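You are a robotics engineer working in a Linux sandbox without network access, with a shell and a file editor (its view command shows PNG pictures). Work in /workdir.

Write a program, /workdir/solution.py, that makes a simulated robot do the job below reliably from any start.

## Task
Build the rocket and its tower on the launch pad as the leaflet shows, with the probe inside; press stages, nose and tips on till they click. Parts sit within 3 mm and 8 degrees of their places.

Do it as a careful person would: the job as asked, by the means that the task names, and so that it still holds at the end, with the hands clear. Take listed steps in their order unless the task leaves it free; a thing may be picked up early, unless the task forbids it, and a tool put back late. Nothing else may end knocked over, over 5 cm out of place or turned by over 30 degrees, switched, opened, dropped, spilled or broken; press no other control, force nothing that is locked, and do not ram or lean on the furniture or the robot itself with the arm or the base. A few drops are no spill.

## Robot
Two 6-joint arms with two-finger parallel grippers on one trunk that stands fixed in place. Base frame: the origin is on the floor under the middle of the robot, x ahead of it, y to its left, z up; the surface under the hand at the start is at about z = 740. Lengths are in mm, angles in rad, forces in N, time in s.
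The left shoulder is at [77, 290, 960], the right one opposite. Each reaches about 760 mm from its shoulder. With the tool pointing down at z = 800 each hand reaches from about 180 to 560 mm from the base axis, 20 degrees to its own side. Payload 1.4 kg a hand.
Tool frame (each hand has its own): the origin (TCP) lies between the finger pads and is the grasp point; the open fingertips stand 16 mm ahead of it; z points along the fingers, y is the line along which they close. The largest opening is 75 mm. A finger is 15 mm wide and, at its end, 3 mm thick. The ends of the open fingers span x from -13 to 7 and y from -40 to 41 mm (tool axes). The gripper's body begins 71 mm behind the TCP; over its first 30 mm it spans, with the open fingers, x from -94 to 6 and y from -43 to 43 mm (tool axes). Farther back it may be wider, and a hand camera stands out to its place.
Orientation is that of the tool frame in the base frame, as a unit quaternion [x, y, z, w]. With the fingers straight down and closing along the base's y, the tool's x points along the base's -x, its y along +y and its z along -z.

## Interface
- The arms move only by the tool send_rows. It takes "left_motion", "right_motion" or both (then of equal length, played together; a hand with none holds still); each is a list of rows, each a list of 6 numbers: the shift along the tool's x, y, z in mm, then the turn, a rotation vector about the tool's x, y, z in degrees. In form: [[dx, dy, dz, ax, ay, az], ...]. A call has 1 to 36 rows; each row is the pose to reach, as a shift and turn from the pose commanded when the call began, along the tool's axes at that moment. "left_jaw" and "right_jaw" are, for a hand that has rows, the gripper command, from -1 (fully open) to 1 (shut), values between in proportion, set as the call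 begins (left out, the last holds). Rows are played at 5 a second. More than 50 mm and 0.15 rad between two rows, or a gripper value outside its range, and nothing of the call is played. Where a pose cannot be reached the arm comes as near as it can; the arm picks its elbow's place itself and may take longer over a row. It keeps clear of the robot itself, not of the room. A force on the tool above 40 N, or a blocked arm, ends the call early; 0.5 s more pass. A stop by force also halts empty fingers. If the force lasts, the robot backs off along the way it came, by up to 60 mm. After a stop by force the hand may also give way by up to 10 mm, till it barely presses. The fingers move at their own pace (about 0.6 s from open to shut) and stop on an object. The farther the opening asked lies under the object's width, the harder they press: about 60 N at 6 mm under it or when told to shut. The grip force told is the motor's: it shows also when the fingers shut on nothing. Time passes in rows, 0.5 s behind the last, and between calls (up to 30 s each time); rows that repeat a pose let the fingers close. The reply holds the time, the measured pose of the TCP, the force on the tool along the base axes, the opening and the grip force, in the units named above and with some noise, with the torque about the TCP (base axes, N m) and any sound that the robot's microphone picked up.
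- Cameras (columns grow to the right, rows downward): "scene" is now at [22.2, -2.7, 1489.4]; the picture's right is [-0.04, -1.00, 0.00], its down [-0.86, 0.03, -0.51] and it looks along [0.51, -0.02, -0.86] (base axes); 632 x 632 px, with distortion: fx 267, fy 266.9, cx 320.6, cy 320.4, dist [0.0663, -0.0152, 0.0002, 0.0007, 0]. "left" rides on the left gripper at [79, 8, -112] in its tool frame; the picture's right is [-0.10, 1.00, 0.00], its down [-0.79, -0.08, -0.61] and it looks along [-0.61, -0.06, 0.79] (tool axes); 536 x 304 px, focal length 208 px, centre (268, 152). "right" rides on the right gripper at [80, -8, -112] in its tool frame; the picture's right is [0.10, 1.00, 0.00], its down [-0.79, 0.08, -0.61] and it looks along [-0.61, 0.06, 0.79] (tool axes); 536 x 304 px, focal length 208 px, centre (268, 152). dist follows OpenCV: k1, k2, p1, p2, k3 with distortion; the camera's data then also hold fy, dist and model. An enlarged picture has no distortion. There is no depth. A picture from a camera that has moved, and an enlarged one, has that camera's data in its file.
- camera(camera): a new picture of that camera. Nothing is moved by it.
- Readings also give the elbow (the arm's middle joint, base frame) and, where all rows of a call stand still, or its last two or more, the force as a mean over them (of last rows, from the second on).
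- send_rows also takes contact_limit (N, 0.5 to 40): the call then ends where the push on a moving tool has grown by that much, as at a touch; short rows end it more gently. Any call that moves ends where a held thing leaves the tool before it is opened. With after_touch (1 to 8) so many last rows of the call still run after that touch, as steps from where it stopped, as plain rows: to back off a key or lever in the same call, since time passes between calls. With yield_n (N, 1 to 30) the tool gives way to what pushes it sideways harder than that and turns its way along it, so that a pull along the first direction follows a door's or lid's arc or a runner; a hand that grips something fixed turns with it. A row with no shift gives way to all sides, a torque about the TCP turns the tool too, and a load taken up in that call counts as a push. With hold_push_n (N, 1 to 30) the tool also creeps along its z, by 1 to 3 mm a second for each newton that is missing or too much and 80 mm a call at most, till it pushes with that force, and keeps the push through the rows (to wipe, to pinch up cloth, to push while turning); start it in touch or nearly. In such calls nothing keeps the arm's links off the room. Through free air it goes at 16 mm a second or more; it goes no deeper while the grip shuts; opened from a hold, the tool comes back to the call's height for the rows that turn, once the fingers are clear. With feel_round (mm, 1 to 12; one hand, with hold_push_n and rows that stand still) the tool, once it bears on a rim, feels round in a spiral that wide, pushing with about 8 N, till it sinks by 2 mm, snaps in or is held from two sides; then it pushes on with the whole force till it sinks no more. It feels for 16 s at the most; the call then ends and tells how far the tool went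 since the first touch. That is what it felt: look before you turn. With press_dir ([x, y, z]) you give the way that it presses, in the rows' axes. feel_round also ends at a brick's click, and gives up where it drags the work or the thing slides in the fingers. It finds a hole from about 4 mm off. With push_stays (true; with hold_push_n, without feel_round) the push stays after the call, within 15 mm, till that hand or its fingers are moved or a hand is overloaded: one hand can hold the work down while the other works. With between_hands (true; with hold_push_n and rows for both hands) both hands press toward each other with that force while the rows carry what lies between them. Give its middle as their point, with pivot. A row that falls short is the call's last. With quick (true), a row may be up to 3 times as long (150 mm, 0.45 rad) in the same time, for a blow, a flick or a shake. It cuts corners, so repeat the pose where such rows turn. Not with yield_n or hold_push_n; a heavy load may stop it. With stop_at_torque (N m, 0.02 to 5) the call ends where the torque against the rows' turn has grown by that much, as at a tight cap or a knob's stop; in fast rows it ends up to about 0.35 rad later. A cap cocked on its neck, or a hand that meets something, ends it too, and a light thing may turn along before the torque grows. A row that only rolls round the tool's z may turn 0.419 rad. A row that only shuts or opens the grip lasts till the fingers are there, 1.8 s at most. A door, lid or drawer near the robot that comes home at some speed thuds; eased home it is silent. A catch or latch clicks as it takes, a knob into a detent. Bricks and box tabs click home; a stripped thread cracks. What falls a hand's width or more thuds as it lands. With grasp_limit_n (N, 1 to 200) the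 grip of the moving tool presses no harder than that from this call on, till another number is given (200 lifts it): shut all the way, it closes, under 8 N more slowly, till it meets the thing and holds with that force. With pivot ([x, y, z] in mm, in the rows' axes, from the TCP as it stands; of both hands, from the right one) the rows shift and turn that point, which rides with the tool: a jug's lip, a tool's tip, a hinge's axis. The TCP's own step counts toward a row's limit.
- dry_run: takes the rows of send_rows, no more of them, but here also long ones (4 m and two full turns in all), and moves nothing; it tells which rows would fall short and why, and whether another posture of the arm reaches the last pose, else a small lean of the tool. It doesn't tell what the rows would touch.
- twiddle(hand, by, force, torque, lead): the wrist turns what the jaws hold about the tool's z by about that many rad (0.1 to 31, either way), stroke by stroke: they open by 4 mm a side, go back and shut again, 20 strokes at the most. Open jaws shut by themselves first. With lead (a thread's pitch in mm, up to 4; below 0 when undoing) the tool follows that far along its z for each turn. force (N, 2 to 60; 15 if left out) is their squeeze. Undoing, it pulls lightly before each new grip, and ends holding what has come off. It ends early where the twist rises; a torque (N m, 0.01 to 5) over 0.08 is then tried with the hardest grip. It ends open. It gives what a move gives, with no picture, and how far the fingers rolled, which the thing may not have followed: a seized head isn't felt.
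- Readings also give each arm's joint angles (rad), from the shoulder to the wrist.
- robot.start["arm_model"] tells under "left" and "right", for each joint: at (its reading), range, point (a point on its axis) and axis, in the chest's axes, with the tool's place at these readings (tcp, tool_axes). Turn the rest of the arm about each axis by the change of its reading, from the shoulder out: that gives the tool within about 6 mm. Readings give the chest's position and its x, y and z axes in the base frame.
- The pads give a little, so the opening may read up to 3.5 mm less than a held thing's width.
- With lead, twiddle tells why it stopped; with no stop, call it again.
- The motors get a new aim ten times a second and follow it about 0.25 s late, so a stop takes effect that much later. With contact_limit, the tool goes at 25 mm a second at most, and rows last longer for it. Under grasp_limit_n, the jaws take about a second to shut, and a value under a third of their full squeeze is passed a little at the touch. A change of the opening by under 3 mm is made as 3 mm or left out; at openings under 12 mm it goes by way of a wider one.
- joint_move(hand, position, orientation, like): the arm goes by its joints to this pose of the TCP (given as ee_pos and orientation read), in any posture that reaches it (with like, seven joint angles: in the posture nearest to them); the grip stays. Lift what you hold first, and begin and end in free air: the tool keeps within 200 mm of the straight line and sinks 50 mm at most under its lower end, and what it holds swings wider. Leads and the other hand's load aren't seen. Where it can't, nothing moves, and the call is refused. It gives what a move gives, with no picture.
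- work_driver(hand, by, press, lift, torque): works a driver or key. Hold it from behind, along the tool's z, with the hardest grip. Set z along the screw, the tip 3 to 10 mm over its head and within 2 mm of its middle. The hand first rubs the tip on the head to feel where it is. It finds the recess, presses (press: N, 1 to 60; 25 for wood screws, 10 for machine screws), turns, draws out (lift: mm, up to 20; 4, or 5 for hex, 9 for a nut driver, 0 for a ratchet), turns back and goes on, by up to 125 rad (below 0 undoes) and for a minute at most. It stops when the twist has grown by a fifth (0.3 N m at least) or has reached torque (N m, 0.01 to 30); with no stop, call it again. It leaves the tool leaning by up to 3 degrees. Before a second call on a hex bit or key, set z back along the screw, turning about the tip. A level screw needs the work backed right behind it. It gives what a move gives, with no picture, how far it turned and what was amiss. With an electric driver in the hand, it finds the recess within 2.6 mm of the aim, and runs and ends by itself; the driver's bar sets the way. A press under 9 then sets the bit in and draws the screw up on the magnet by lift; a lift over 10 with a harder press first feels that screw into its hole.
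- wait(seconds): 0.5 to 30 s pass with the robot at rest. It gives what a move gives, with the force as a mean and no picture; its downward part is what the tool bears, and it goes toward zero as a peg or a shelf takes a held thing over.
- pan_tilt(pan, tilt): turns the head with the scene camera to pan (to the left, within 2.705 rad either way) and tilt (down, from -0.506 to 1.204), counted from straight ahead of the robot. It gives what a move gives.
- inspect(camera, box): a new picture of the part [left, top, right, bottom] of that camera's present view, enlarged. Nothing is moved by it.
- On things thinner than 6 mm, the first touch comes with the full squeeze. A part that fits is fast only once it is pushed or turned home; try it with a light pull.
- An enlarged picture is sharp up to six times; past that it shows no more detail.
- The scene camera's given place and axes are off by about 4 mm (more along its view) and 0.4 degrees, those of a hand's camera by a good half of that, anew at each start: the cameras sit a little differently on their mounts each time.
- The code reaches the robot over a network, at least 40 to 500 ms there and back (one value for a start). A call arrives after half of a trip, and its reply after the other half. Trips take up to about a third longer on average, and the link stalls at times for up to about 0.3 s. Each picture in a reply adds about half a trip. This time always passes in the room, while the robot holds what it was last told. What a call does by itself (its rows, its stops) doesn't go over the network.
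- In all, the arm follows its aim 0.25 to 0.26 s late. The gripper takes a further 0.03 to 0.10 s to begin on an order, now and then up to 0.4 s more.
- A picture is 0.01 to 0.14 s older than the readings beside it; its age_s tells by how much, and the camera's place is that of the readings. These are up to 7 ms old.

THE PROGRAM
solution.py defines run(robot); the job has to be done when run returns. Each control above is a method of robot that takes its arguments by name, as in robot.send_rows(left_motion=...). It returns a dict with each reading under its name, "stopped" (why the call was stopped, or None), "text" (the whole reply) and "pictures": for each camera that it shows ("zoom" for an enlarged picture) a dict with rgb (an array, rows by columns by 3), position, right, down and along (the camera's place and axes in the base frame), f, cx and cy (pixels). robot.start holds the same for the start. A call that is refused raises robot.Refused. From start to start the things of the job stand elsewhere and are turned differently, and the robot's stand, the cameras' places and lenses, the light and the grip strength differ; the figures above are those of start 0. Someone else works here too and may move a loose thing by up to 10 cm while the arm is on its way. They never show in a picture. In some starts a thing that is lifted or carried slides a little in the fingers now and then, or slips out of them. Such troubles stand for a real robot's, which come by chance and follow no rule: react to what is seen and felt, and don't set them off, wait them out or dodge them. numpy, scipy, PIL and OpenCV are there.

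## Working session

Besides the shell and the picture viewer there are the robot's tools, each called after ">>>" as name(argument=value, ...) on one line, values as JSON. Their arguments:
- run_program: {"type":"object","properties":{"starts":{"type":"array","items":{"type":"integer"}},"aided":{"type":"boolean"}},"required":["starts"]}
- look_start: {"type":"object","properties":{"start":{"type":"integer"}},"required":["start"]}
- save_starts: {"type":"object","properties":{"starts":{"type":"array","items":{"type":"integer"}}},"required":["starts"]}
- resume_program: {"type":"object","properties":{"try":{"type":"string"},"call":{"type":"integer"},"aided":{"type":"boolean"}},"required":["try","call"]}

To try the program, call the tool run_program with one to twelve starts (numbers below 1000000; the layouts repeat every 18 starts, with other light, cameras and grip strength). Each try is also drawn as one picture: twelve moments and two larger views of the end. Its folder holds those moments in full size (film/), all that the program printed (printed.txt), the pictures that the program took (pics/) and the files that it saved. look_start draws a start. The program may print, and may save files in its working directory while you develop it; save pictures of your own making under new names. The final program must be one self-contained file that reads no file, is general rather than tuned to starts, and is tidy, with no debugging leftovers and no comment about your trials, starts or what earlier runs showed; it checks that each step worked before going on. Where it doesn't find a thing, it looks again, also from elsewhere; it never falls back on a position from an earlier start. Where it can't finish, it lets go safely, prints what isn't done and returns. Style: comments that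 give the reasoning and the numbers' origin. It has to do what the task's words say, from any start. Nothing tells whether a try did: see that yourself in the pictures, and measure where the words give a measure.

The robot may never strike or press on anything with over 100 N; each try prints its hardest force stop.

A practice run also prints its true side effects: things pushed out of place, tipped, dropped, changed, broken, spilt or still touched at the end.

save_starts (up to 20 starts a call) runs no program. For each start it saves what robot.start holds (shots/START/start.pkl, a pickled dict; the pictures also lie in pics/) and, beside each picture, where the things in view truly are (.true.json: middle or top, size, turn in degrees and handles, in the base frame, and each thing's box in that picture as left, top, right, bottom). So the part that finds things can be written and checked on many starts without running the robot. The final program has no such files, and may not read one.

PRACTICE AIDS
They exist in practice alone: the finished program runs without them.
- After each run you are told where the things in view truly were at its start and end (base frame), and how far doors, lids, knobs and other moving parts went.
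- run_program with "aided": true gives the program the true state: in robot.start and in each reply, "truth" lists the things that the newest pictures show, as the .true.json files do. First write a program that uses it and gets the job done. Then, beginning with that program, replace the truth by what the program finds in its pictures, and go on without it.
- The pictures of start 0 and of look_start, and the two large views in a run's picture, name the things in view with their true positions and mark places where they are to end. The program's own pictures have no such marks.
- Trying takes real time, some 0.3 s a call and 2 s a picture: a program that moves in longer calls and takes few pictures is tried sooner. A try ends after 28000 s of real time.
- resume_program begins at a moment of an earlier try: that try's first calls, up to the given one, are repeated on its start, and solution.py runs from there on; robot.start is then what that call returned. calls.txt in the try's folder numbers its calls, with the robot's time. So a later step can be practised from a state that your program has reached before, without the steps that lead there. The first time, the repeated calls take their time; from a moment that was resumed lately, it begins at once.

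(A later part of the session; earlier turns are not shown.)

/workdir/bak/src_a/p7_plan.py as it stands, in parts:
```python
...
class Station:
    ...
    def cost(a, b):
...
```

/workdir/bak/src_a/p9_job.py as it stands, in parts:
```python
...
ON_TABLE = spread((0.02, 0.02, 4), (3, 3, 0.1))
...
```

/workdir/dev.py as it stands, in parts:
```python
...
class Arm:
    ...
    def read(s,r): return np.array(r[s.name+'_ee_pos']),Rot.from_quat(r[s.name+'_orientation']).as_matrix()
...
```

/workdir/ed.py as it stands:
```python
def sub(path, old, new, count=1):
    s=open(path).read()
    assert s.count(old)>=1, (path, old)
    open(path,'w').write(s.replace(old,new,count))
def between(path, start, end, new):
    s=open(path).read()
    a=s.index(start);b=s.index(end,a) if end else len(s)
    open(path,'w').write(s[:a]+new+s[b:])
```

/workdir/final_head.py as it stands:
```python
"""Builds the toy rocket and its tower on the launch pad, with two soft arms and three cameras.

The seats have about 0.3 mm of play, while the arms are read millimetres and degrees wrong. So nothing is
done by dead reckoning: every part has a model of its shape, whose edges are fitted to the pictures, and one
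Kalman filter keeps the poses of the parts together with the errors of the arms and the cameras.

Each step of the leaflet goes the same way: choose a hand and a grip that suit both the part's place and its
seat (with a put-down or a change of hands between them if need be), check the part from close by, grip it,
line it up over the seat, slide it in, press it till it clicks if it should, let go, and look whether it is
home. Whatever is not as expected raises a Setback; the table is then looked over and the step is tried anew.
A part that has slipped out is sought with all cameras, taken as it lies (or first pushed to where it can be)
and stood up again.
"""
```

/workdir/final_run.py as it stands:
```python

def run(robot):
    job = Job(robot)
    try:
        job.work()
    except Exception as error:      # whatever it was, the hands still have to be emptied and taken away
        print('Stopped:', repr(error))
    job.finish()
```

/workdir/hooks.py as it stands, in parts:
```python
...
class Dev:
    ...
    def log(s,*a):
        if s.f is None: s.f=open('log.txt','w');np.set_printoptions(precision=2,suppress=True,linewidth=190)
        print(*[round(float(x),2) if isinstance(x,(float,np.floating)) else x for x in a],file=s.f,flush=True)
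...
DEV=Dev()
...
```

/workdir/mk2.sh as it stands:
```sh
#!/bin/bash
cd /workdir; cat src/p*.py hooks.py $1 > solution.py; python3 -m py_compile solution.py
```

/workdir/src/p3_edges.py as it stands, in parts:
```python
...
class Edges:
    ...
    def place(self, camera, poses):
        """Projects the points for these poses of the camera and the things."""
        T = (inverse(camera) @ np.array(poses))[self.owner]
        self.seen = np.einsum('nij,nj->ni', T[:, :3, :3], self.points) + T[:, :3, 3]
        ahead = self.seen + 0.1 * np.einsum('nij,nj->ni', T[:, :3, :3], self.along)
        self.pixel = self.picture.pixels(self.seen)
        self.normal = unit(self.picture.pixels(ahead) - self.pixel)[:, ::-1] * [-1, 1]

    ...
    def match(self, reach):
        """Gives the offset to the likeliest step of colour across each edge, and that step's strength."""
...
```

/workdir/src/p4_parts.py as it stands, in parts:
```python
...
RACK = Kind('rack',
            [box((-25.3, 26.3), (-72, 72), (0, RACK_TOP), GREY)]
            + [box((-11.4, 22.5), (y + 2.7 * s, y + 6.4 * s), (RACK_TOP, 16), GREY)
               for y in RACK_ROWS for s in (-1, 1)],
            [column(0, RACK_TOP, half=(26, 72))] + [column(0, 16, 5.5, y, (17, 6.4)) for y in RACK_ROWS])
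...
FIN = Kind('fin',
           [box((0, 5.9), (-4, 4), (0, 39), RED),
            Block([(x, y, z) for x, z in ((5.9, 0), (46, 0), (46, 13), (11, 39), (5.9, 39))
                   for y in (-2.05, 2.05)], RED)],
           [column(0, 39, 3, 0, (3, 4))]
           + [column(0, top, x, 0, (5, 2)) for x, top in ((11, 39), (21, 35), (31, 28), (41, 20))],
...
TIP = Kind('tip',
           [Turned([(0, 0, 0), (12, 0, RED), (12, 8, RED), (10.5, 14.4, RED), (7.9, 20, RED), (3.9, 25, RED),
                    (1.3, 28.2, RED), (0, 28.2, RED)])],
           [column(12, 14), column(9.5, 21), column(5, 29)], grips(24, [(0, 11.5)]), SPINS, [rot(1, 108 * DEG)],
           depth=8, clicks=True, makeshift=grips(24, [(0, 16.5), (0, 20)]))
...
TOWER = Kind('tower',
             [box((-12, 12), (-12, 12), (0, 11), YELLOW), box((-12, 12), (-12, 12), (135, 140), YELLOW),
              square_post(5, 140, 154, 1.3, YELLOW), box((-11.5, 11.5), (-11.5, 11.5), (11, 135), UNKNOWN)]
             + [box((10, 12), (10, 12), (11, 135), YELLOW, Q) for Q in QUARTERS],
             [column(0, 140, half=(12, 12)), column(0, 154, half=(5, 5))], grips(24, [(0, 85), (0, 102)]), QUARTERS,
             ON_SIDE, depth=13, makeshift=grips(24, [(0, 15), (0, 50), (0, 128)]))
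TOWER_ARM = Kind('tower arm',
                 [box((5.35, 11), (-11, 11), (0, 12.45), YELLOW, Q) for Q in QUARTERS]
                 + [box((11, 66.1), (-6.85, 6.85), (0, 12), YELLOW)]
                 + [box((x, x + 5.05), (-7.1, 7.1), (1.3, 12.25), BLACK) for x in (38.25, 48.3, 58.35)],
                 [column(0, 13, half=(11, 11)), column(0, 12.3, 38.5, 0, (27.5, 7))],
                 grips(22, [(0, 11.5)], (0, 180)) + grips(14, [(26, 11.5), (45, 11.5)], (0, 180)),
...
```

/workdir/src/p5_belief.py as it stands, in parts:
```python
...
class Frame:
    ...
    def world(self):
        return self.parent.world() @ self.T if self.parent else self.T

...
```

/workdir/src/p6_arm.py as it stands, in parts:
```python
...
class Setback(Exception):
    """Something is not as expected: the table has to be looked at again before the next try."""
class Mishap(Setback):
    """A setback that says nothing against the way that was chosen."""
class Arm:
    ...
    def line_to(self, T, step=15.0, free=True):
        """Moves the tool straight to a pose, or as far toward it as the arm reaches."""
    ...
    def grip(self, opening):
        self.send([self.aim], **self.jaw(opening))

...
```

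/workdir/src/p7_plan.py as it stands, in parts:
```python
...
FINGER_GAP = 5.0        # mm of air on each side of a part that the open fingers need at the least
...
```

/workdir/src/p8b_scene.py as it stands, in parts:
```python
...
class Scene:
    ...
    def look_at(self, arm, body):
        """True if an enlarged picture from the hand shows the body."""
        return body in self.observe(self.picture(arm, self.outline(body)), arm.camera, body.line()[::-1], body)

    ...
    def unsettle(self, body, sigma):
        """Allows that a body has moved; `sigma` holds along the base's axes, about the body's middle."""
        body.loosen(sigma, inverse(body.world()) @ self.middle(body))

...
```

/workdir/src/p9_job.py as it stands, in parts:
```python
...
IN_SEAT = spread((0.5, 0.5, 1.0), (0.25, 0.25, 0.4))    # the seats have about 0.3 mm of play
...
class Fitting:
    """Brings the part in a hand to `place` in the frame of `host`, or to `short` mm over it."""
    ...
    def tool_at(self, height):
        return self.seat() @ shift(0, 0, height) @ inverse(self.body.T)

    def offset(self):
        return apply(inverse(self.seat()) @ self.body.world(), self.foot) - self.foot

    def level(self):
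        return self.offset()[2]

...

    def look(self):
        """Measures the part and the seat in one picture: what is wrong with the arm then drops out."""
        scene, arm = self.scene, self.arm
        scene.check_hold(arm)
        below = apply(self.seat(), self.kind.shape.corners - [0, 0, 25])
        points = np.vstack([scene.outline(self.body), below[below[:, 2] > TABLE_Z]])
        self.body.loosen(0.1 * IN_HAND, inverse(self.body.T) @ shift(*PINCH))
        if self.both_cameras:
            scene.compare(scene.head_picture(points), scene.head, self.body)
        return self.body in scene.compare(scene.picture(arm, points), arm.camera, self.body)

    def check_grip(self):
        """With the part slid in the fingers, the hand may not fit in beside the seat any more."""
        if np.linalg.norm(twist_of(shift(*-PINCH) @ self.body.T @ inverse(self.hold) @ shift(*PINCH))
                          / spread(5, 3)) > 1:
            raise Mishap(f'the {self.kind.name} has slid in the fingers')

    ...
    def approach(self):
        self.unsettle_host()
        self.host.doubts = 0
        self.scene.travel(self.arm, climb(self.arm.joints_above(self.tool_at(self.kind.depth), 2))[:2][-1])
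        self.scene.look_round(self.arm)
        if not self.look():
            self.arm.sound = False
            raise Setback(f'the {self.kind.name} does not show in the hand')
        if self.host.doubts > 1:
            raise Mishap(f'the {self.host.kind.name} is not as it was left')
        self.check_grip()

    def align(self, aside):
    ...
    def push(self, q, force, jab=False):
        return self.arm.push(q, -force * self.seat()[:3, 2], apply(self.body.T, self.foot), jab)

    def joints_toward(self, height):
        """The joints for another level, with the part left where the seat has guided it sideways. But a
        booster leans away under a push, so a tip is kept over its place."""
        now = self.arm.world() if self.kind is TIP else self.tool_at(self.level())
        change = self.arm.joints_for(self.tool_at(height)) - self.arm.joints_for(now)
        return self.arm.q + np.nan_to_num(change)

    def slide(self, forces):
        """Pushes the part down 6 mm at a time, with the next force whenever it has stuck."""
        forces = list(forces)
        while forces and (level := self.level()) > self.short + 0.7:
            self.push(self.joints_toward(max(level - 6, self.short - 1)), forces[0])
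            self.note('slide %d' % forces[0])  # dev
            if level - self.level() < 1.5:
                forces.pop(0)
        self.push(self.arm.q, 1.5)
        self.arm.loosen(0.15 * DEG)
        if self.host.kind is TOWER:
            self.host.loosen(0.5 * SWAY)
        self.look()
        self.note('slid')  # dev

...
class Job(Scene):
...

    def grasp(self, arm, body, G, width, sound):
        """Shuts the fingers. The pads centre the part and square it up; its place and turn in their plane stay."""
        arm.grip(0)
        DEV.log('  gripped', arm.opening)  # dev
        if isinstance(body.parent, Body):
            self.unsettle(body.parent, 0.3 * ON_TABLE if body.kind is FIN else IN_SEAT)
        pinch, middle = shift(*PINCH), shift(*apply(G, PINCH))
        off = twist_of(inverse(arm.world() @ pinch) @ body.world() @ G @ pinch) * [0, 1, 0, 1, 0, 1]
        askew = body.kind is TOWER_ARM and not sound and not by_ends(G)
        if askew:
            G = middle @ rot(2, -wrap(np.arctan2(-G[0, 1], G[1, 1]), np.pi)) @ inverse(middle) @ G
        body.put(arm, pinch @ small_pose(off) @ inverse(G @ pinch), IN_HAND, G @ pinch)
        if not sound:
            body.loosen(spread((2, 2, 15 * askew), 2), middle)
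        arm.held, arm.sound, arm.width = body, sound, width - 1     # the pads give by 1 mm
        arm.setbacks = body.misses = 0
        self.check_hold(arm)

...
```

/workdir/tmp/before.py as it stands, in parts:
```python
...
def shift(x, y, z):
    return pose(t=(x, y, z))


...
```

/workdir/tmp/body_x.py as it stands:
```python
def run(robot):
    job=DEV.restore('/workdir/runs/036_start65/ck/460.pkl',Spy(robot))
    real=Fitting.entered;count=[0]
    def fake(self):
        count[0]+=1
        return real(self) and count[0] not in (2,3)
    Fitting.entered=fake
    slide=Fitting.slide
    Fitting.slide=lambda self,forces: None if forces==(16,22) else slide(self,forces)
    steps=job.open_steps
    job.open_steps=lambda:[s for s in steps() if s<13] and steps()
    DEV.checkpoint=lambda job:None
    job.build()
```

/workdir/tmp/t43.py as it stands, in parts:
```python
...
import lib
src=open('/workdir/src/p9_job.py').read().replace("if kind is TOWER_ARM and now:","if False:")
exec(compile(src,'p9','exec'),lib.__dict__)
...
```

View /workdir/tmp/m.png

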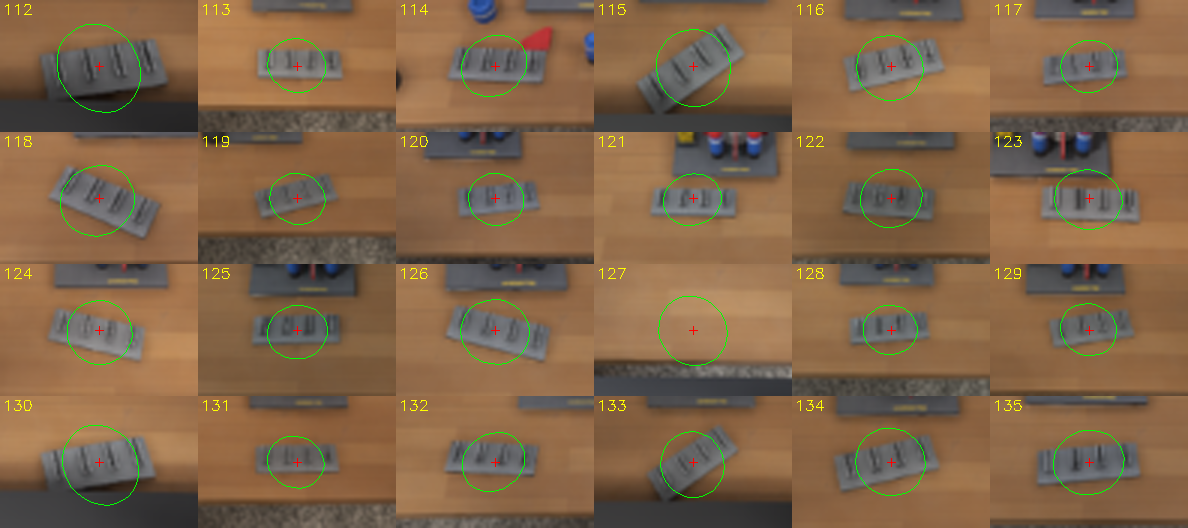

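```bash
cd /workdir && cat > tmp/t99.py <<'E'
import glob,re,numpy as np,collections
host={'tail':'padd','fin':'taill','booster':'padd','tip':'boosr','lower tank':'taill','collar':'lowek','upper tank':'collr','probe':'uppek','nose':'uppek','tower':'padd','tower arm':'tower'}
n=0
for f in sorted(glob.glob('/workdir/runs/0[345]*_start*/log.txt')):
    if int(f.split('/')[-2][:3])<36: continue
    kind=None
    for l in open(f,errors='ignore'):
        m=re.match(r'== step \d+ deliver (.*?) (left|right) cost.* seat ',l)
        if m: kind=m.group(1);d=collections.Counter()
        elif l.startswith('=='): kind=None
        if kind and re.match(r'\s+pic \d',l):
            for i,(c,s,u) in enumerate(re.findall(r'\b'+host[kind]+r':(\d+)/([\d.]+)/([\d.]+)',l)):
                c,s,u=int(c),float(s),float(u)
                d[i]=0 if s>.45 and u<5 else d[i]+(c>30 and s<.3)
        if kind and l.strip().startswith('landed'):
            n+=1
            if max(d.values(),default=0)>1: print(f.split('/')[-2],kind,dict(d),l.strip()[:60])
print(n)
E
python3 tmp/t99.py; cat > tmp/e.py <<'E'
from ed import *
p='src/p9_job.py'
sub(p,'''    def look(self):
        """Measures the part and the seat''','''    def skids(self):
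        """A part that has missed its seat slides off sideways under a push. The tower would go along with its arm,
        and it topples once its top is 24 mm aside."""
        on_post = self.host.kind is TOWER and self.level() > 0.7 * self.kind.depth
        return np.linalg.norm(self.offset()[:2]) > (4 if on_post else 14)

    def look(self):
        """Measures the part and the seat''')
sub(p,'''    def check_grip(self):
        """With the part slid in the fingers, the hand may not fit in beside the seat any more."""
''','''    def check(self):
        """Is the seat still there? And with the part slid in the fingers, the hand may not fit in beside it."""
        if self.host.doubts > 1:
            raise Mishap(f'the {self.host.kind.name} is not as it was left')
''')
sub(p,'''        if self.host.doubts > 1:
            raise Mishap(f'the {self.host.kind.name} is not as it was left')
        self.check_grip()
''','''        self.check()
''')
sub(p,'self.check_grip()','self.check()')
sub(p,'''But a
        booster leans away under a push, so a tip is kept over its place."""
        now = self.arm.world() if self.kind is TIP else self.tool_at(self.level())''','''But a
        booster or the tower leans away under a push, so what goes on them is kept over its place."""
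        now = self.arm.world() if self.kind in (TIP, TOWER_ARM) else self.tool_at(self.level())''')
sub(p,"> self.short + 0.7:\n","> self.short + 0.7 and not self.skids():\n")
sub(p,'''    def grasp(self, arm, body, G, width, sound):
        """Shuts the fingers. The pads centre the part and square it up; its place and turn in their plane stay."""
        arm.grip(0)
        DEV.log('  gripped', arm.opening)  # dev
        if isinstance(body.parent, Body):
            self.unsettle(body.parent, 0.3 * ON_TABLE if body.kind is FIN else IN_SEAT)
''','''    def shut(self, arm, body, width):
        """Fingers that stay too wide have met something else, such as the walls of the rack's slot. That must not
        be lifted, so they open again and try a little higher."""
        for _ in range(3):
            arm.grip(0)
            DEV.log('  gripped', arm.opening)  # dev
            if isinstance(body.parent, Body):
                self.unsettle(body.parent, 0.3 * ON_TABLE if body.kind is FIN else IN_SEAT)
            if arm.opening < width + 3:
                return
            arm.grip(arm.opening + 2 * FINGER_GAP)
            arm.line_to(shift(0, 0, 2.5) @ arm.world(), 3.0)
            self.look_at(arm, body)
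        raise Setback(f'the fingers do not shut on the {body.kind.name} alone')

    def grasp(self, arm, body, G, width, sound):
        """Takes hold. The pads centre the part and square it up; its place and turn in their plane stay."""
        self.shut(arm, body, width)
''')
E
PYTHONPATH=. python3 tmp/e.py; grep -n "check_grip\|self.check()" src/p9_job.py
cat > mkx.sh <<'E'
#!/bin/bash
# forced low grips on fins and forced misses of the tower arm
cd /workdir; (cat body_h.py; cat <<'F'
SEED=1;DO={k:0 for k in (0,1,2,3,18,19)}
_centre,_align,_rng=Job.centre,Fitting.align,np.random.default_rng()
def centre(s,arm,body,G):
    if body.kind is FIN and body.parent and body.parent.kind is RACK:
        low=_rng.uniform(3,6);DEV.log('== LOW',low);G=shift(0,0,-low)@G
    _centre(s,arm,body,G)
def align(s,aside):
    s.scene.forced=getattr(s.scene,'forced',0)
    if s.kind is TOWER_ARM and s.scene.forced<3:
        s.scene.forced+=1;a=_rng.uniform(0,6.28);aside=_rng.uniform(2.5,4.5)*np.array([np.cos(a),np.sin(a),0]);DEV.log('== MISS',aside,[(x['centre'],x['tilt']) for x in s.scene.robot.truth or [] if x['name']=='launch tower'])
    return _align(s,aside)
Job.centre,Fitting.align=centre,align
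F
) > tmp/body_x.py; ./mk2.sh tmp/body_x.py
E
chmod +x mkx.sh; ./mkx.sh
```

```text
036_start65 tail {0: 2} landed [-0.15  0.6  15.34] [ 0.34  0.2  -0.05] F [-3.9, -1.7
036_start65 tip {0: 0, 1: 0, 2: 3, 3: 0} landed [19.09 -9.79 15.53] [-2.91 -6.35 -0.04] F [3.1, -0.4,
036_start65 tip {0: 0, 1: 0, 2: 10, 3: 0} landed [-4.18  1.9  -6.22] [ 0.25  1.13 -1.3 ] F [1.4, -0.3,
038_start61 tip {0: 0, 1: 3, 2: 0, 3: 0} landed [0.15 0.52 8.36] [0.26 0.46 0.71] F [1.3, -1.2, 0.0]
038_start71 fin {0: 4} landed [ 1.08 -0.18 41.07] [-0.1  -2.03  0.4 ] F [-1.9, 1.3,
038_start71 fin {0: 9} landed [-3.66  1.14 42.91] [ 0.57 -0.    0.21] F [-1.6, 0.9,
038_start71 fin {0: 17} landed [ 2.24  0.7  42.79] [ 0.7  -0.02  0.04] F [-0.3, 0.1,
040_start85 tip {0: 0, 1: 4, 2: 0} landed [-0.1   0.29  8.28] [-0.17  0.37 -1.28] F [-0.4, -0.7
044_start90 tip {0: 0, 1: 0, 2: 2, 3: 0} landed [ 0.21 -0.48  7.88] [-0.4   0.11  0.96] F [-3.8, -1.8
057_start14 tip {0: 0, 1: 0, 2: 2, 3: 0} landed [-0.17  0.63  9.43] [-0.27 -1.01  6.02] F [0.7, 0.8, 
057_start7 tip {0: 0, 1: 2} landed [-0.53 -0.28  7.89] [0.13 0.46 2.24] F [-1.6, -1.3, 0
057_start7 tip {0: 0, 1: 3, 2: 0, 3: 0} landed [-0.12  0.19  8.23] [-0.59  0.54  2.92] F [0.7, 0.4, 
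1478
82:        self.check()
108:        self.check()
```

>>> run_program(starts=[1,9,3,6,12,16], aided=true)

```text
start 1: the program ran to its end; ended at 617 s after 309 calls; force stops 0; side effects: none; picture: runs/061_start1/film.png
truly, at the start (base frame, mm): rocket tail middle [572.0, 213.0, 774.0], turned 104.0 degrees; rocket fin middle [257.0, -30.0, 766.0], turned 3.0 degrees; rocket fin middle [259.0, -66.0, 766.0], turned 3.0 degrees; rocket fin middle [261.0, -102.0, 766.0], turned 3.0 degrees; rocket fin middle [262.0, -138.0, 766.0], turned 3.0 degrees; space probe middle [321.0, 286.0, 755.0], turned 7.0 degrees; side booster middle [591.0, 21.0, 777.0], turned 64.0 degrees; side booster middle [365.0, -322.0, 777.0], turned -29.0 degrees; side booster middle [465.0, -183.0, 777.0], turned 54.0 degrees; side booster middle [349.0, -235.0, 777.0], turned 104.0 degrees; launch tower middle [389.0, 141.0, 817.0], turned -123.0 degrees; tower arm middle [500.0, -271.0, 746.0], turned -80.0 degrees; lower tank middle [323.0, 206.0, 767.0], turned -141.0 degrees; tapered collar middle [483.0, 237.0, 755.0], turned 127.0 degrees; upper tank middle [367.0, 403.0, 759.0], turned -17.0 degrees; nose cone middle [579.0, -71.0, 758.0], turned -125.0 degrees
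truly, at the end (base frame, mm): rocket tail middle [460.0, -69.0, 787.0], turned 90.0 degrees; rocket fin middle [256.0, -32.0, 766.0], turned 4.0 degrees; rocket fin middle [460.0, -106.0, 792.0], turned -90.0 degrees; rocket fin middle [460.0, -33.0, 791.0], turned 90.0 degrees; rocket fin middle [496.0, -70.0, 791.0], turned 0.0 degrees; space probe middle [321.0, 286.0, 755.0], turned 7.0 degrees; side booster middle [365.0, -322.0, 777.0], turned -29.0 degrees; side booster middle [465.0, -183.0, 777.0], turned 54.0 degrees; side booster middle [349.0, -235.0, 777.0], turned 104.0 degrees; launch tower middle [460.0, 15.0, 831.0], turned 180.0 degrees; tower arm middle [460.0, -18.0, 896.0], turned -90.0 degrees; lower tank middle [323.0, 206.0, 767.0], turned -141.0 degrees; tapered collar middle [483.0, 237.0, 755.0], turned 127.0 degrees; nose cone middle [579.0, -71.0, 758.0], turned -125.0 degrees; booster tip middle [490.0, -384.0, 754.0], turned -155.0 degrees; booster tip middle [251.0, -202.0, 754.0], turned -93.0 degrees
Setback: the tail has slid in the fingers
drops []

start 9: the program ran to its end; ended at 797 s after 380 calls; force stops 0; side effects: none; picture: runs/061_start9/film.png
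truly, at the start (base frame, mm): rocket tail middle [698.0, 159.0, 774.0], turned -31.0 degrees; rocket fin middle [381.0, 99.0, 766.0], turned 6.0 degrees; rocket fin middle [385.0, 64.0, 766.0], turned 6.0 degrees; rocket fin middle [389.0, 28.0, 766.0], turned 6.0 degrees; rocket fin middle [393.0, -8.0, 766.0], turned 6.0 degrees; space probe middle [455.0, 126.0, 755.0], turned 95.0 degrees; side booster middle [425.0, -164.0, 777.0], turned -119.0 degrees; side booster middle [429.0, -416.0, 777.0], turned 16.0 degrees; side booster middle [470.0, -320.0, 777.0], turned 97.0 degrees; side booster middle [521.0, -352.0, 777.0], turned 92.0 degrees; launch tower middle [564.0, 237.0, 817.0], turned -97.0 degrees; tower arm middle [525.0, -103.0, 746.0], turned 8.0 degrees; lower tank middle [666.0, 332.0, 767.0], turned -98.0 degrees; tapered collar middle [442.0, 388.0, 755.0], turned 33.0 degrees; upper tank middle [324.0, 170.0, 759.0], turned 5.0 degrees; nose cone middle [391.0, 250.0, 758.0], turned 163.0 degrees
truly, at the end (base frame, mm): rocket tail middle [560.0, 31.0, 787.0], turned -90.0 degrees; rocket fin middle [560.0, 67.0, 791.0], turned 90.0 degrees; rocket fin middle [560.0, -6.0, 792.0], turned -90.0 degrees; rocket fin middle [596.0, 30.0, 791.0], turned 0.0 degrees; rocket fin middle [394.0, -8.0, 766.0], turned 6.0 degrees; space probe middle [455.0, 126.0, 755.0], turned 95.0 degrees; side booster middle [425.0, -164.0, 777.0], turned -119.0 degrees; side booster middle [429.0, -416.0, 777.0], turned 16.0 degrees; side booster middle [470.0, -320.0, 777.0], turned 97.0 degrees; side booster middle [521.0, -352.0, 777.0], turned 92.0 degrees; launch tower middle [560.0, 115.0, 831.0], turned -90.0 degrees; tower arm middle [560.0,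 82.0, 896.0], turned -90.0 degrees; lower tank middle [666.0, 332.0, 767.0], turned -98.0 degrees; upper tank middle [324.0, 170.0, 759.0], turned 5.0 degrees; nose cone middle [391.0, 250.0, 758.0], turned 163.0 degrees; booster tip middle [452.0, -102.0, 754.0], turned -121.0 degrees
Setback: the tail is not where it was
Setback: the tower arm does not come over its seat
drops []

start 3: the program ran to its end; ended at 512 s after 276 calls; force stops 0; side effects: none; picture: runs/061_start3/film.png
truly, at the start (base frame, mm): rocket tail middle [393.0, 367.0, 774.0], turned 170.0 degrees; rocket fin middle [359.0, -21.0, 766.0], turned 9.0 degrees; rocket fin middle [365.0, -56.0, 766.0], turned 9.0 degrees; rocket fin middle [370.0, -92.0, 766.0], turned 9.0 degrees; rocket fin middle [376.0, -128.0, 766.0], turned 9.0 degrees; space probe middle [414.0, 128.0, 755.0], turned 142.0 degrees; side booster middle [428.0, -266.0, 777.0], turned 51.0 degrees; side booster middle [621.0, -9.0, 777.0], turned -119.0 degrees; side booster middle [357.0, -266.0, 777.0], turned 15.0 degrees; side booster middle [394.0, -332.0, 777.0], turned 106.0 degrees; launch tower middle [607.0, 119.0, 817.0], turned -114.0 degrees; tower arm middle [543.0, -222.0, 746.0], turned -34.0 degrees; lower tank middle [576.0, 392.0, 767.0], turned -126.0 degrees; tapered collar middle [320.0, 121.0, 755.0], turned -90.0 degrees; upper tank middle [628.0, 179.0, 759.0], turned 27.0 degrees; nose cone middle [507.0, 156.0, 758.0], turned -142.0 degrees
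truly, at the end (base frame, mm): rocket tail middle [510.0, -69.0, 787.0], turned -180.0 degrees; rocket fin middle [546.0, -70.0, 791.0], turned -1.0 degrees; rocket fin middle [365.0, -58.0, 766.0], turned 9.0 degrees; rocket fin middle [509.0, -33.0, 791.0], turned 90.0 degrees; rocket fin middle [510.0, -106.0, 792.0], turned -90.0 degrees; space probe middle [414.0, 128.0, 755.0], turned 142.0 degrees; side booster middle [428.0, -266.0, 777.0], turned 51.0 degrees; side booster middle [621.0, -9.0, 777.0], turned -119.0 degrees; side booster middle [357.0, -266.0, 777.0], turned 15.0 degrees; side booster middle [394.0, -332.0, 777.0], turned 106.0 degrees; launch tower middle [510.0, 19.0, 830.0], turned 180.0 degrees; tower arm middle [510.0, -10.0, 898.0], turned -90.0 degrees; tapered collar middle [320.0, 121.0, 755.0], turned -90.0 degrees; upper tank middle [628.0, 179.0, 759.0], turned 27.0 degrees; nose cone middle [507.0, 155.0, 758.0], turned -142.0 degrees; booster tip middle [338.0, -386.0, 754.0], turned 178.0 degrees
drops []

start 6: the program ran to its end; ended at 473 s after 270 calls; force stops 0; side effects: none; picture: runs/061_start6/film.png
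truly, at the start (base frame, mm): rocket tail middle [433.0, 404.0, 774.0], turned 124.0 degrees; rocket fin middle [347.0, 230.0, 766.0], turned -3.0 degrees; rocket fin middle [345.0, 194.0, 766.0], turned -3.0 degrees; rocket fin middle [343.0, 159.0, 766.0], turned -3.0 degrees; rocket fin middle [341.0, 123.0, 766.0], turned -3.0 degrees; space probe middle [547.0, 204.0, 755.0], turned 62.0 degrees; side booster middle [505.0, -444.0, 777.0], turned 55.0 degrees; side booster middle [357.0, 28.0, 777.0], turned 1.0 degrees; side booster middle [343.0, -53.0, 777.0], turned 28.0 degrees; side booster middle [418.0, -283.0, 777.0], turned -77.0 degrees; launch tower middle [665.0, 153.0, 817.0], turned -54.0 degrees; tower arm middle [536.0, -160.0, 746.0], turned -71.0 degrees; lower tank middle [648.0, 222.0, 767.0], turned 23.0 degrees; tapered collar middle [320.0, 344.0, 755.0], turned 86.0 degrees; upper tank middle [439.0, 211.0, 759.0], turned 88.0 degrees; nose cone middle [668.0, -1.0, 758.0], turned -21.0 degrees
truly, at the end (base frame, mm): rocket tail middle [510.0, 31.0, 787.0], turned 90.0 degrees; rocket fin middle [347.0, 231.0, 766.0], turned -3.0 degrees; rocket fin middle [509.0, -5.0, 791.0], turned -90.0 degrees; rocket fin middle [510.0, 68.0, 791.0], turned 90.0 degrees; rocket fin middle [546.0, 32.0, 791.0], turned 0.0 degrees; space probe middle [547.0, 204.0, 755.0], turned 62.0 degrees; side booster middle [505.0, -444.0, 777.0], turned 55.0 degrees; side booster middle [357.0, 28.0, 777.0], turned 1.0 degrees; side booster middle [343.0, -53.0, 777.0], turned 28.0 degrees; side booster middle [418.0, -283.0, 777.0], turned -77.0 degrees; launch tower middle [510.0, 115.0, 831.0], turned 0.0 degrees; tower arm middle [510.0, 82.0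, 896.0], turned -90.0 degrees; lower tank middle [648.0, 222.0, 767.0], turned 23.0 degrees; tapered collar middle [320.0, 344.0, 755.0], turned 86.0 degrees; upper tank middle [439.0, 211.0, 759.0], turned 88.0 degrees; nose cone middle [668.0, -1.0, 758.0], turned -21.0 degrees
drops []

start 12: the program ran to its end; ended at 527 s after 296 calls; force stops 0; side effects: none; picture: runs/061_start12/film.png
truly, at the start (base frame, mm): rocket tail middle [637.0, 117.0, 774.0], turned 80.0 degrees; rocket fin middle [348.0, 7.0, 766.0], turned 6.0 degrees; rocket fin middle [352.0, -29.0, 766.0], turned 6.0 degrees; rocket fin middle [355.0, -65.0, 766.0], turned 6.0 degrees; rocket fin middle [359.0, -100.0, 766.0], turned 6.0 degrees; space probe middle [409.0, 367.0, 755.0], turned 20.0 degrees; side booster middle [346.0, -160.0, 777.0], turned 129.0 degrees; side booster middle [503.0, -166.0, 777.0], turned -40.0 degrees; side booster middle [531.0, -348.0, 777.0], turned -43.0 degrees; side booster middle [589.0, -137.0, 777.0], turned 147.0 degrees; launch tower middle [524.0, 153.0, 817.0], turned -126.0 degrees; tower arm middle [521.0, -466.0, 746.0], turned -176.0 degrees; lower tank middle [354.0, 122.0, 767.0], turned 65.0 degrees; tapered collar middle [402.0, 232.0, 755.0], turned 18.0 degrees; upper tank middle [339.0, 370.0, 759.0], turned -114.0 degrees; nose cone middle [560.0, 381.0, 758.0], turned -117.0 degrees
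truly, at the end (base frame, mm): rocket tail middle [510.0, -19.0, 787.0], turned 89.0 degrees; rocket fin middle [546.0, -20.0, 791.0], turned -1.0 degrees; rocket fin middle [510.0, 17.0, 791.0], turned 89.0 degrees; rocket fin middle [356.0, -67.0, 766.0], turned 6.0 degrees; rocket fin middle [509.0, -56.0, 792.0], turned -91.0 degrees; space probe middle [409.0, 367.0, 755.0], turned 20.0 degrees; side booster middle [346.0, -160.0, 777.0], turned 129.0 degrees; side booster middle [503.0, -166.0, 777.0], turned -40.0 degrees; side booster middle [531.0, -348.0, 777.0], turned -43.0 degrees; side booster middle [589.0, -137.0, 777.0], turned 147.0 degrees; launch tower middle [510.0, 71.0, 830.0], turned -91.0 degrees; tower arm middle [510.0, 44.0, 898.0], turned -91.0 degrees; lower tank middle [354.0, 122.0, 767.0], turned 65.0 degrees; tapered collar middle [402.0, 232.0, 755.0], turned 18.0 degrees; upper tank middle [339.0, 370.0, 759.0], turned -114.0 degrees; nose cone middle [560.0, 381.0, 758.0], turned -117.0 degrees
drops []

start 16: the program ran to its end; ended at 495 s after 296 calls; force stops 0; side effects: none; picture: runs/061_start16/film.png
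truly, at the start (base frame, mm): rocket tail middle [423.0, 320.0, 774.0], turned 115.0 degrees; rocket fin middle [322.0, 28.0, 766.0], turned -14.0 degrees; rocket fin middle [313.0, -7.0, 766.0], turned -14.0 degrees; rocket fin middle [304.0, -42.0, 766.0], turned -14.0 degrees; rocket fin middle [296.0, -77.0, 766.0], turned -14.0 degrees; space probe middle [306.0, 111.0, 755.0], turned 129.0 degrees; side booster middle [569.0, -371.0, 777.0], turned 16.0 degrees; side booster middle [287.0, -263.0, 777.0], turned 7.0 degrees; side booster middle [613.0, -298.0, 777.0], turned -109.0 degrees; side booster middle [356.0, -304.0, 777.0], turned 163.0 degrees; launch tower middle [521.0, 151.0, 817.0], turned -72.0 degrees; tower arm middle [465.0, -301.0, 746.0], turned 63.0 degrees; lower tank middle [576.0, 260.0, 767.0], turned 26.0 degrees; tapered collar middle [606.0, 63.0, 755.0], turned 109.0 degrees; upper tank middle [433.0, 112.0, 759.0], turned -3.0 degrees; nose cone middle [395.0, 237.0, 758.0], turned 82.0 degrees
truly, at the end (base frame, mm): rocket tail middle [460.0, -69.0, 787.0], turned -1.0 degrees; rocket fin middle [496.0, -71.0, 791.0], turned -1.0 degrees; rocket fin middle [461.0, -33.0, 791.0], turned 88.0 degrees; rocket fin middle [459.0, -106.0, 792.0], turned -91.0 degrees; rocket fin middle [296.0, -79.0, 766.0], turned -14.0 degrees; space probe middle [306.0, 111.0, 755.0], turned 129.0 degrees; side booster middle [569.0, -371.0, 777.0], turned 16.0 degrees; side booster middle [287.0, -263.0, 777.0], turned 7.0 degrees; side booster middle [613.0, -298.0, 777.0], turned -109.0 degrees; side booster middle [356.0, -304.0, 777.0], turned 163.0 degrees; launch tower middle [460.0, 15.0, 831.0], turned 180.0 degrees; tower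 arm middle [460.0, -19.0, 896.0], turned -90.0 degrees; lower tank middle [576.0, 260.0, 767.0], turned 26.0 degrees; tapered collar middle [606.0, 63.0, 755.0], turned 109.0 degrees; upper tank middle [433.0, 112.0, 759.0], turned -3.0 degrees; nose cone middle [395.0, 237.0, 758.0], turned 82.0 degrees
drops []
```

```bash
cd /workdir; for n in 1 9 3 6 12 16; do echo "--- $n"; grep -a "LOW\|gripped\|lifted\|SETB" runs/061_start$n/log.txt | awk '/LOW/{on=1;printf "\n low %s",$3} on&&/gripped/{printf " g%s",$2} on&&/lifted/{printf " %s",$2;on=0} /SETB/{printf " [%s]",$0}'; echo; sed -n '/MISS/,$p' runs/061_start$n/log.txt | grep -a "MISS\|landed\|slid\|SETB\|left \[" | sed 's/  */ /g; s/\] \[.*//; s/\[ /[/g' | tr '\n' '|' | sed 's/== MISS/\nMISS/g' | cut -c1-330; echo; done
```

```text
--- 1
 [!! SETBACK the tail has slid in the fingers]
 low 5.38 g3.0 True
 low 5.54 g10.8 g3.0 True
 low 3.33 g3.0 True

MISS [-4.34 0.08 0. | landed [-0.6 -4.05 15.39| slid [-1.25 -4.55 14.72|
MISS [2.24 2.51 0. | landed [-1.63 1.61 5.24| slide 4 [-0.63 -0.4 0.66| slid [-0.63 -0.31 1.03| left [0.33 -0.14 1.95| slid tower arm 0.59 0.82 [0.05 1.04 0.12 0.76 -0.04 1.34]| slide 8 [1.89 -1.3 -0.13| slid [-1.24 -0.16 1.1 | left [-0.28 -0.08 1.65|

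--- 9
 [!! SETBACK the tail is not where it was]
 low 3.74 g3.0 True
 low 5.11 g3.0 True
 low 3.52 g3.7 True [!! SETBACK the tower arm does not come over its seat]

MISS [-2.95 -2.03 0. | landed [2.37 -4.41 14.11| slid [2.26 -4.63 14.27|
MISS [-0.24 -3.73 0. |!! SETBACK the tower arm does not come over its seat|
MISS [-2.19 -3.58 0. | landed [3.83 -2.49 13.83| slid [4.04 -2.86 14.1 | landed [-0.75 -2.55 8.47| slide 4 [0.2 1.39 0.17| slid [-1.2 3.02 -0.04| left [-0.2 0.13 0.83|

--- 3

 low 3.99 g3.1 True
 low 4.27 g3.1 True
 low 5.38 g3.1 True

MISS [-1.55 2.53 0. | landed [-3.22 -1.8 8.67| slide 4 [-0.15 0.21 -0.2 | slid [-0.72 -0.37 0.8 | left [-0.15 -0.25 0.57|

--- 6

 low 5.43 g10.6 g2.9 True
 low 5.93 g3.1 True
 low 5.24 g10.8 g2.9 True

MISS [3.17 -0.97 0. | landed [1.05 2.71 12.79| slide 4 [-0.27 0.64 0.89| slide 4 [0.13 -0.01 0.29| slid [-0.26 -0.28 1.29| left [-0.08 -0.23 2.01|

--- 12

 low 3.45 g3.0 True
 low 3.49 g10.7 g10.7 g3.0 True
 low 5.34 g10.7 g10.7 g3.0 True

MISS [-0.59 3.08 0. | landed [-3.16 -1.49 9.23| slide 4 [-1.71 1.03 1.44| slide 4 [0.2 0.72 0.57| slid [-0.43 -0.38 1.9 | slide 8 [-0.47 -0.64 0.16| slid [-0.69 2.12 2.13| left [-0.04 -0.22 1.42|

--- 16

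 low 4.8 g3.0 True
 low 5.99 g10.6 g3.0 True
 low 3.68 g3.0 True

MISS [-0.08 4.47 0. | slid tower arm 0.61 0.97 [-0.07 0.13 0.24 0.18 -0.08 -1.67]| landed [-5.21 -0.03 14.68| slid [-5.08 2.55 13.94|
MISS [2.78 -0.47 0. | landed [0.67 2.39 11.09| slide 4 [0.38 1.89 0.43| slid [0.58 0.45 0.62| left [0.2 -0.13 1.67|
```

```bash
cd /workdir && python3 - <<'E'
import re
for run,key in (('038_start61','landed [0.15 0.52 8.36]'),('040_start85','landed [-0.1   0.29  8.28]'),('044_start90','landed [ 0.21 -0.48  7.88]'),('057_start14','landed [-0.17  0.63  9.43]'),('057_start7','landed [-0.53 -0.28  7.89]'),('057_start7','landed [-0.12  0.19  8.23]'),('036_start65','landed [-0.15  0.6  15.34]')):
    L=open(f'runs/{run}/log.txt',errors='ignore').read().split('\n')
    i=[k for k,l in enumerate(L) if key in l][0];j=max(k for k in range(i) if L[k].startswith('== step'))
    print(run,L[j][:70])
    e=min(k for k in range(i,len(L)) if L[k].startswith('==') or k==len(L)-1)
    for l in L[j:e]:
        if re.match(r'\s+pic \d',l): print('    ',' '.join(re.findall(r'(?:boosr|padd):\S+' if '65' in run else r'boosr:(\S+)',l)))
        if 'landed' in l: print('     landed')
E
```

```text
038_start61 == step 12 deliver tip left cost 1.54 lean 30 at [ 372. -106.  840.] s
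     156/0.85/0.3 66/0.71/0.2 26/0.96/0.2 32/0.88/0.1
     221/0.82/0.1 47/0.13/0.0 73/0.92/0.4 92/0.96/0.4
     196/0.91/0.6 39/0.00/0.0 51/0.98/0.4 54/0.94/0.3
     195/0.87/0.4 42/0.14/0.0 51/0.98/0.4 56/0.96/0.3
     landed
     161/0.33/0.1 41/0.00/0.0 43/0.77/0.3 46/0.63/0.1
     88/0.95/1.1
040_start85 == step 12 deliver tip right cost 2.08 lean 30 at [525.  -1. 840.] sea
     55/0.98/0.3 106/0.25/0.0 150/0.86/0.7
     148/0.87/1.3 183/0.14/0.1 215/0.88/0.5
     125/0.95/1.3 177/0.10/0.1 190/0.87/0.1
     113/0.95/1.1 180/0.13/0.1 191/0.85/0.2
     landed
     16/1.00/0.0 101/0.97/0.6 176/0.08/0.1 158/0.43/0.2
     84/0.92/1.4
044_start90 == step 11 deliver tip right cost 1.22 lean 23 at [472. -36. 840.] sea
     156/0.86/0.2 100/0.79/0.6 43/1.00/0.2 31/1.00/0.2
     220/0.87/0.4 45/0.84/0.5 86/0.78/0.5 100/0.98/0.9
     195/0.84/0.8 44/0.74/0.2 36/0.25/0.0 73/0.99/0.8
     194/0.82/0.3 42/0.82/0.2 35/0.23/0.1 72/1.00/0.8
     landed
     152/0.56/0.7 36/0.66/0.1 54/0.98/0.6
     114/0.46/0.7
057_start14 == step 10 deliver tip right cost 2.26 lean 30 at [539.  -7. 840.] sea
     35/1.00/0.2 163/0.83/0.4 97/0.68/0.4 109/0.88/0.3
     107/0.97/0.4 218/0.78/0.1 78/0.39/0.3 97/0.79/0.5
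     104/0.94/0.7 196/0.75/0.6 61/0.28/0.2 28/0.74/0.0
     78/1.00/0.4 198/0.82/0.4 76/0.28/0.3 66/0.96/0.7
     landed
     58/0.98/0.4 158/0.79/0.4 65/0.16/0.2 23/0.96/0.1
     100/0.89/1.2
057_start7 == step 11 deliver tip right cost 0.73 lean 22 at [375. -43. 840.] sea
     113/0.95/0.2 59/0.82/0.2
     203/0.95/0.2 101/0.61/0.5
     161/0.98/0.3 60/0.17/0.2
     177/0.98/0.3 63/0.24/0.3
     landed
     142/0.72/0.9 55/0.51/0.4
     113/0.19/0.2
057_start7 == step 12 deliver tip left cost 1.57 lean 30 at [ 370. -105.  840.] s
     157/0.86/0.1 67/0.77/0.4 29/0.93/0.2 29/0.93/0.1
     221/0.84/0.3 42/0.13/0.1 82/0.72/0.3 86/0.73/0.4
     195/0.85/0.5 39/0.01/0.0 47/0.81/0.3 48/0.58/0.2
     196/0.85/0.3 49/0.08/0.1 46/0.81/0.2 52/0.62/0.1
     landed
     151/0.88/0.7 43/0.11/0.1 33/0.64/0.1 42/0.76/0.1
     104/0.95/0.8
036_start65 == step 0 deliver tail right cost 0.25 lean 30 at [563. -26. 798.] sea
     padd:344/0.55/1.3
     padd:297/0.36/0.7
     padd:507/0.29/1.1
     padd:540/0.27/1.2
     landed
     padd:514/0.33/1.6
     padd:336/0.62/0.5
     padd:523/0.23/2.7
     padd:337/0.66/0.4
     padd:523/0.12/0.4
     padd:343/0.68/0.4
     padd:532/0.13/0.8
     landed
     padd:320/0.68/0.3
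     padd:485/0.12/0.5
     padd:321/0.70/0.3
     padd:490/0.24/3.3
     padd:482/0.42/1.4
```

```bash
cd /workdir && ls && cat mkfinal.sh && wc -l src/* && grep -n "doubts" src/*.py
```

```text
__pycache__
bak
body.py
body_drop.py
body_h.py
boxfit.py
bundle.py
dev.py
dims.py
ed.py
exp1.py
exp2.py
exp3.py
exp4.py
exp5.py
exp6.py
final_head.py
final_run.py
hooks.py
kin.py
kin_test.py
lib.py
m.py
mk.sh
mk2.sh
mkfinal.sh
mkh.sh
mkx.sh
mont.py
pics
plot.py
pv.py
replay.py
resume.sh
resume1.sh
resumeh.sh
resumex.sh
runs
sc.py
shots
solution.py
src
start0
t1.py
t10.py
t11.py
t2.py
t20.py
t21.py
t22.py
t23.py
t24.py
t25.py
t26.py
t27.py
t28.py
t29.py
t3.py
t30.py
t31.py
t32.py
t33.py
t34.py
t35.py
t36.py
t37.py
t38.py
t39.py
t4.py
t40.py
t41.py
t5.py
t6.py
t7.py
t8.py
t9.py
tiles
tj.py
tmp
tools.py
tr.py
truth.py
turnfit.py
v.sh
#!/bin/bash
cd /workdir
python3 - <<'P'
import glob,re
parts=[open('final_head.py').read()]+[open(f).read() for f in sorted(glob.glob('src/p*.py'))]+[open('final_run.py').read()]
parts=['\n'.join(l for l in p.split('\n') if not l.endswith('# dev')).strip('\n') for p in parts]
s=parts[0]+'\n\n'+'\n\n\n'.join(parts[1:])+'\n'
s=re.sub(r'(?<=\n)\n{3,}','\n\n',s)
s=re.sub(r'\n\n\n(?=    )','\n\n',s)
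assert 'DEV' not in s
open('solution.py','w').write(s)
P
python3 -m py_compile solution.py; wc solution.py
    78 src/p0_head.py
   177 src/p1_shapes.py
   120 src/p2_kinematics.py
   163 src/p3_edges.py
   238 src/p4_parts.py
   180 src/p5_belief.py
   321 src/p6_arm.py
   306 src/p7_plan.py
   287 src/p8_find.py
   310 src/p8b_scene.py
   781 src/p9_job.py
  2961 total
src/p5_belief.py:81:        self.doubts = 0             # pictures in a row that should have shown it and did not
src/p8b_scene.py:91:            body.doubts = 0
src/p8b_scene.py:93:        body.doubts += fit.count > 30 and fit.share < 0.3
src/p8b_scene.py:210:            body.lost, body.built, body.doubts = False, body is self.pad, 0
src/p8b_scene.py:237:                if body.lost or (body.doubts > 1 and not body.built and not isinstance(body.parent, Arm))]
src/p8b_scene.py:258:                body.doubts = 2
src/p9_job.py:59:        if self.host.doubts > 1:
src/p9_job.py:76:        self.host.doubts = 0
src/p9_job.py:348:            if (body.kind is STEPS[step][0] and body.parent is self.host(step) and not body.doubts
src/p9_job.py:439:                body.doubts = 2
src/p9_job.py:451:        if (not self.look_at(arm, body) and body.doubts) or moved():
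src/p9_job.py:452:            body.doubts = 2
src/p9_job.py:518:            body.doubts = 2
src/p9_job.py:581:            if np.isinf(route.cost) and body.kind in FLAT_KINDS and body.doubts < 2:
src/p9_job.py:586:        if holder and (np.isinf(route.cost) or body.doubts > 3 or holder.setbacks > 4):
src/p9_job.py:596:                body.doubts = 0 if self.look_for(body) else 2
src/p9_job.py:615:        body.doubts = 0 if self.look_for(body) else 2
src/p9_job.py:630:                body.lost = body.doubts > 0
src/p9_job.py:649:        if host.doubts > 1 and host is not self.pad:
src/p9_job.py:653:            body.doubts = 1     # it may only be hidden
src/p9_job.py:736:            body.doubts = 0
src/p9_job.py:739:            if body.doubts and body.kind not in (TAIL, FIN, PROBE):
src/p9_job.py:740:                DEV.log('!! last look doubts', body.kind.name)  # dev
src/p9_job.py:742:                if body.doubts and not body.kind.clicks:
```

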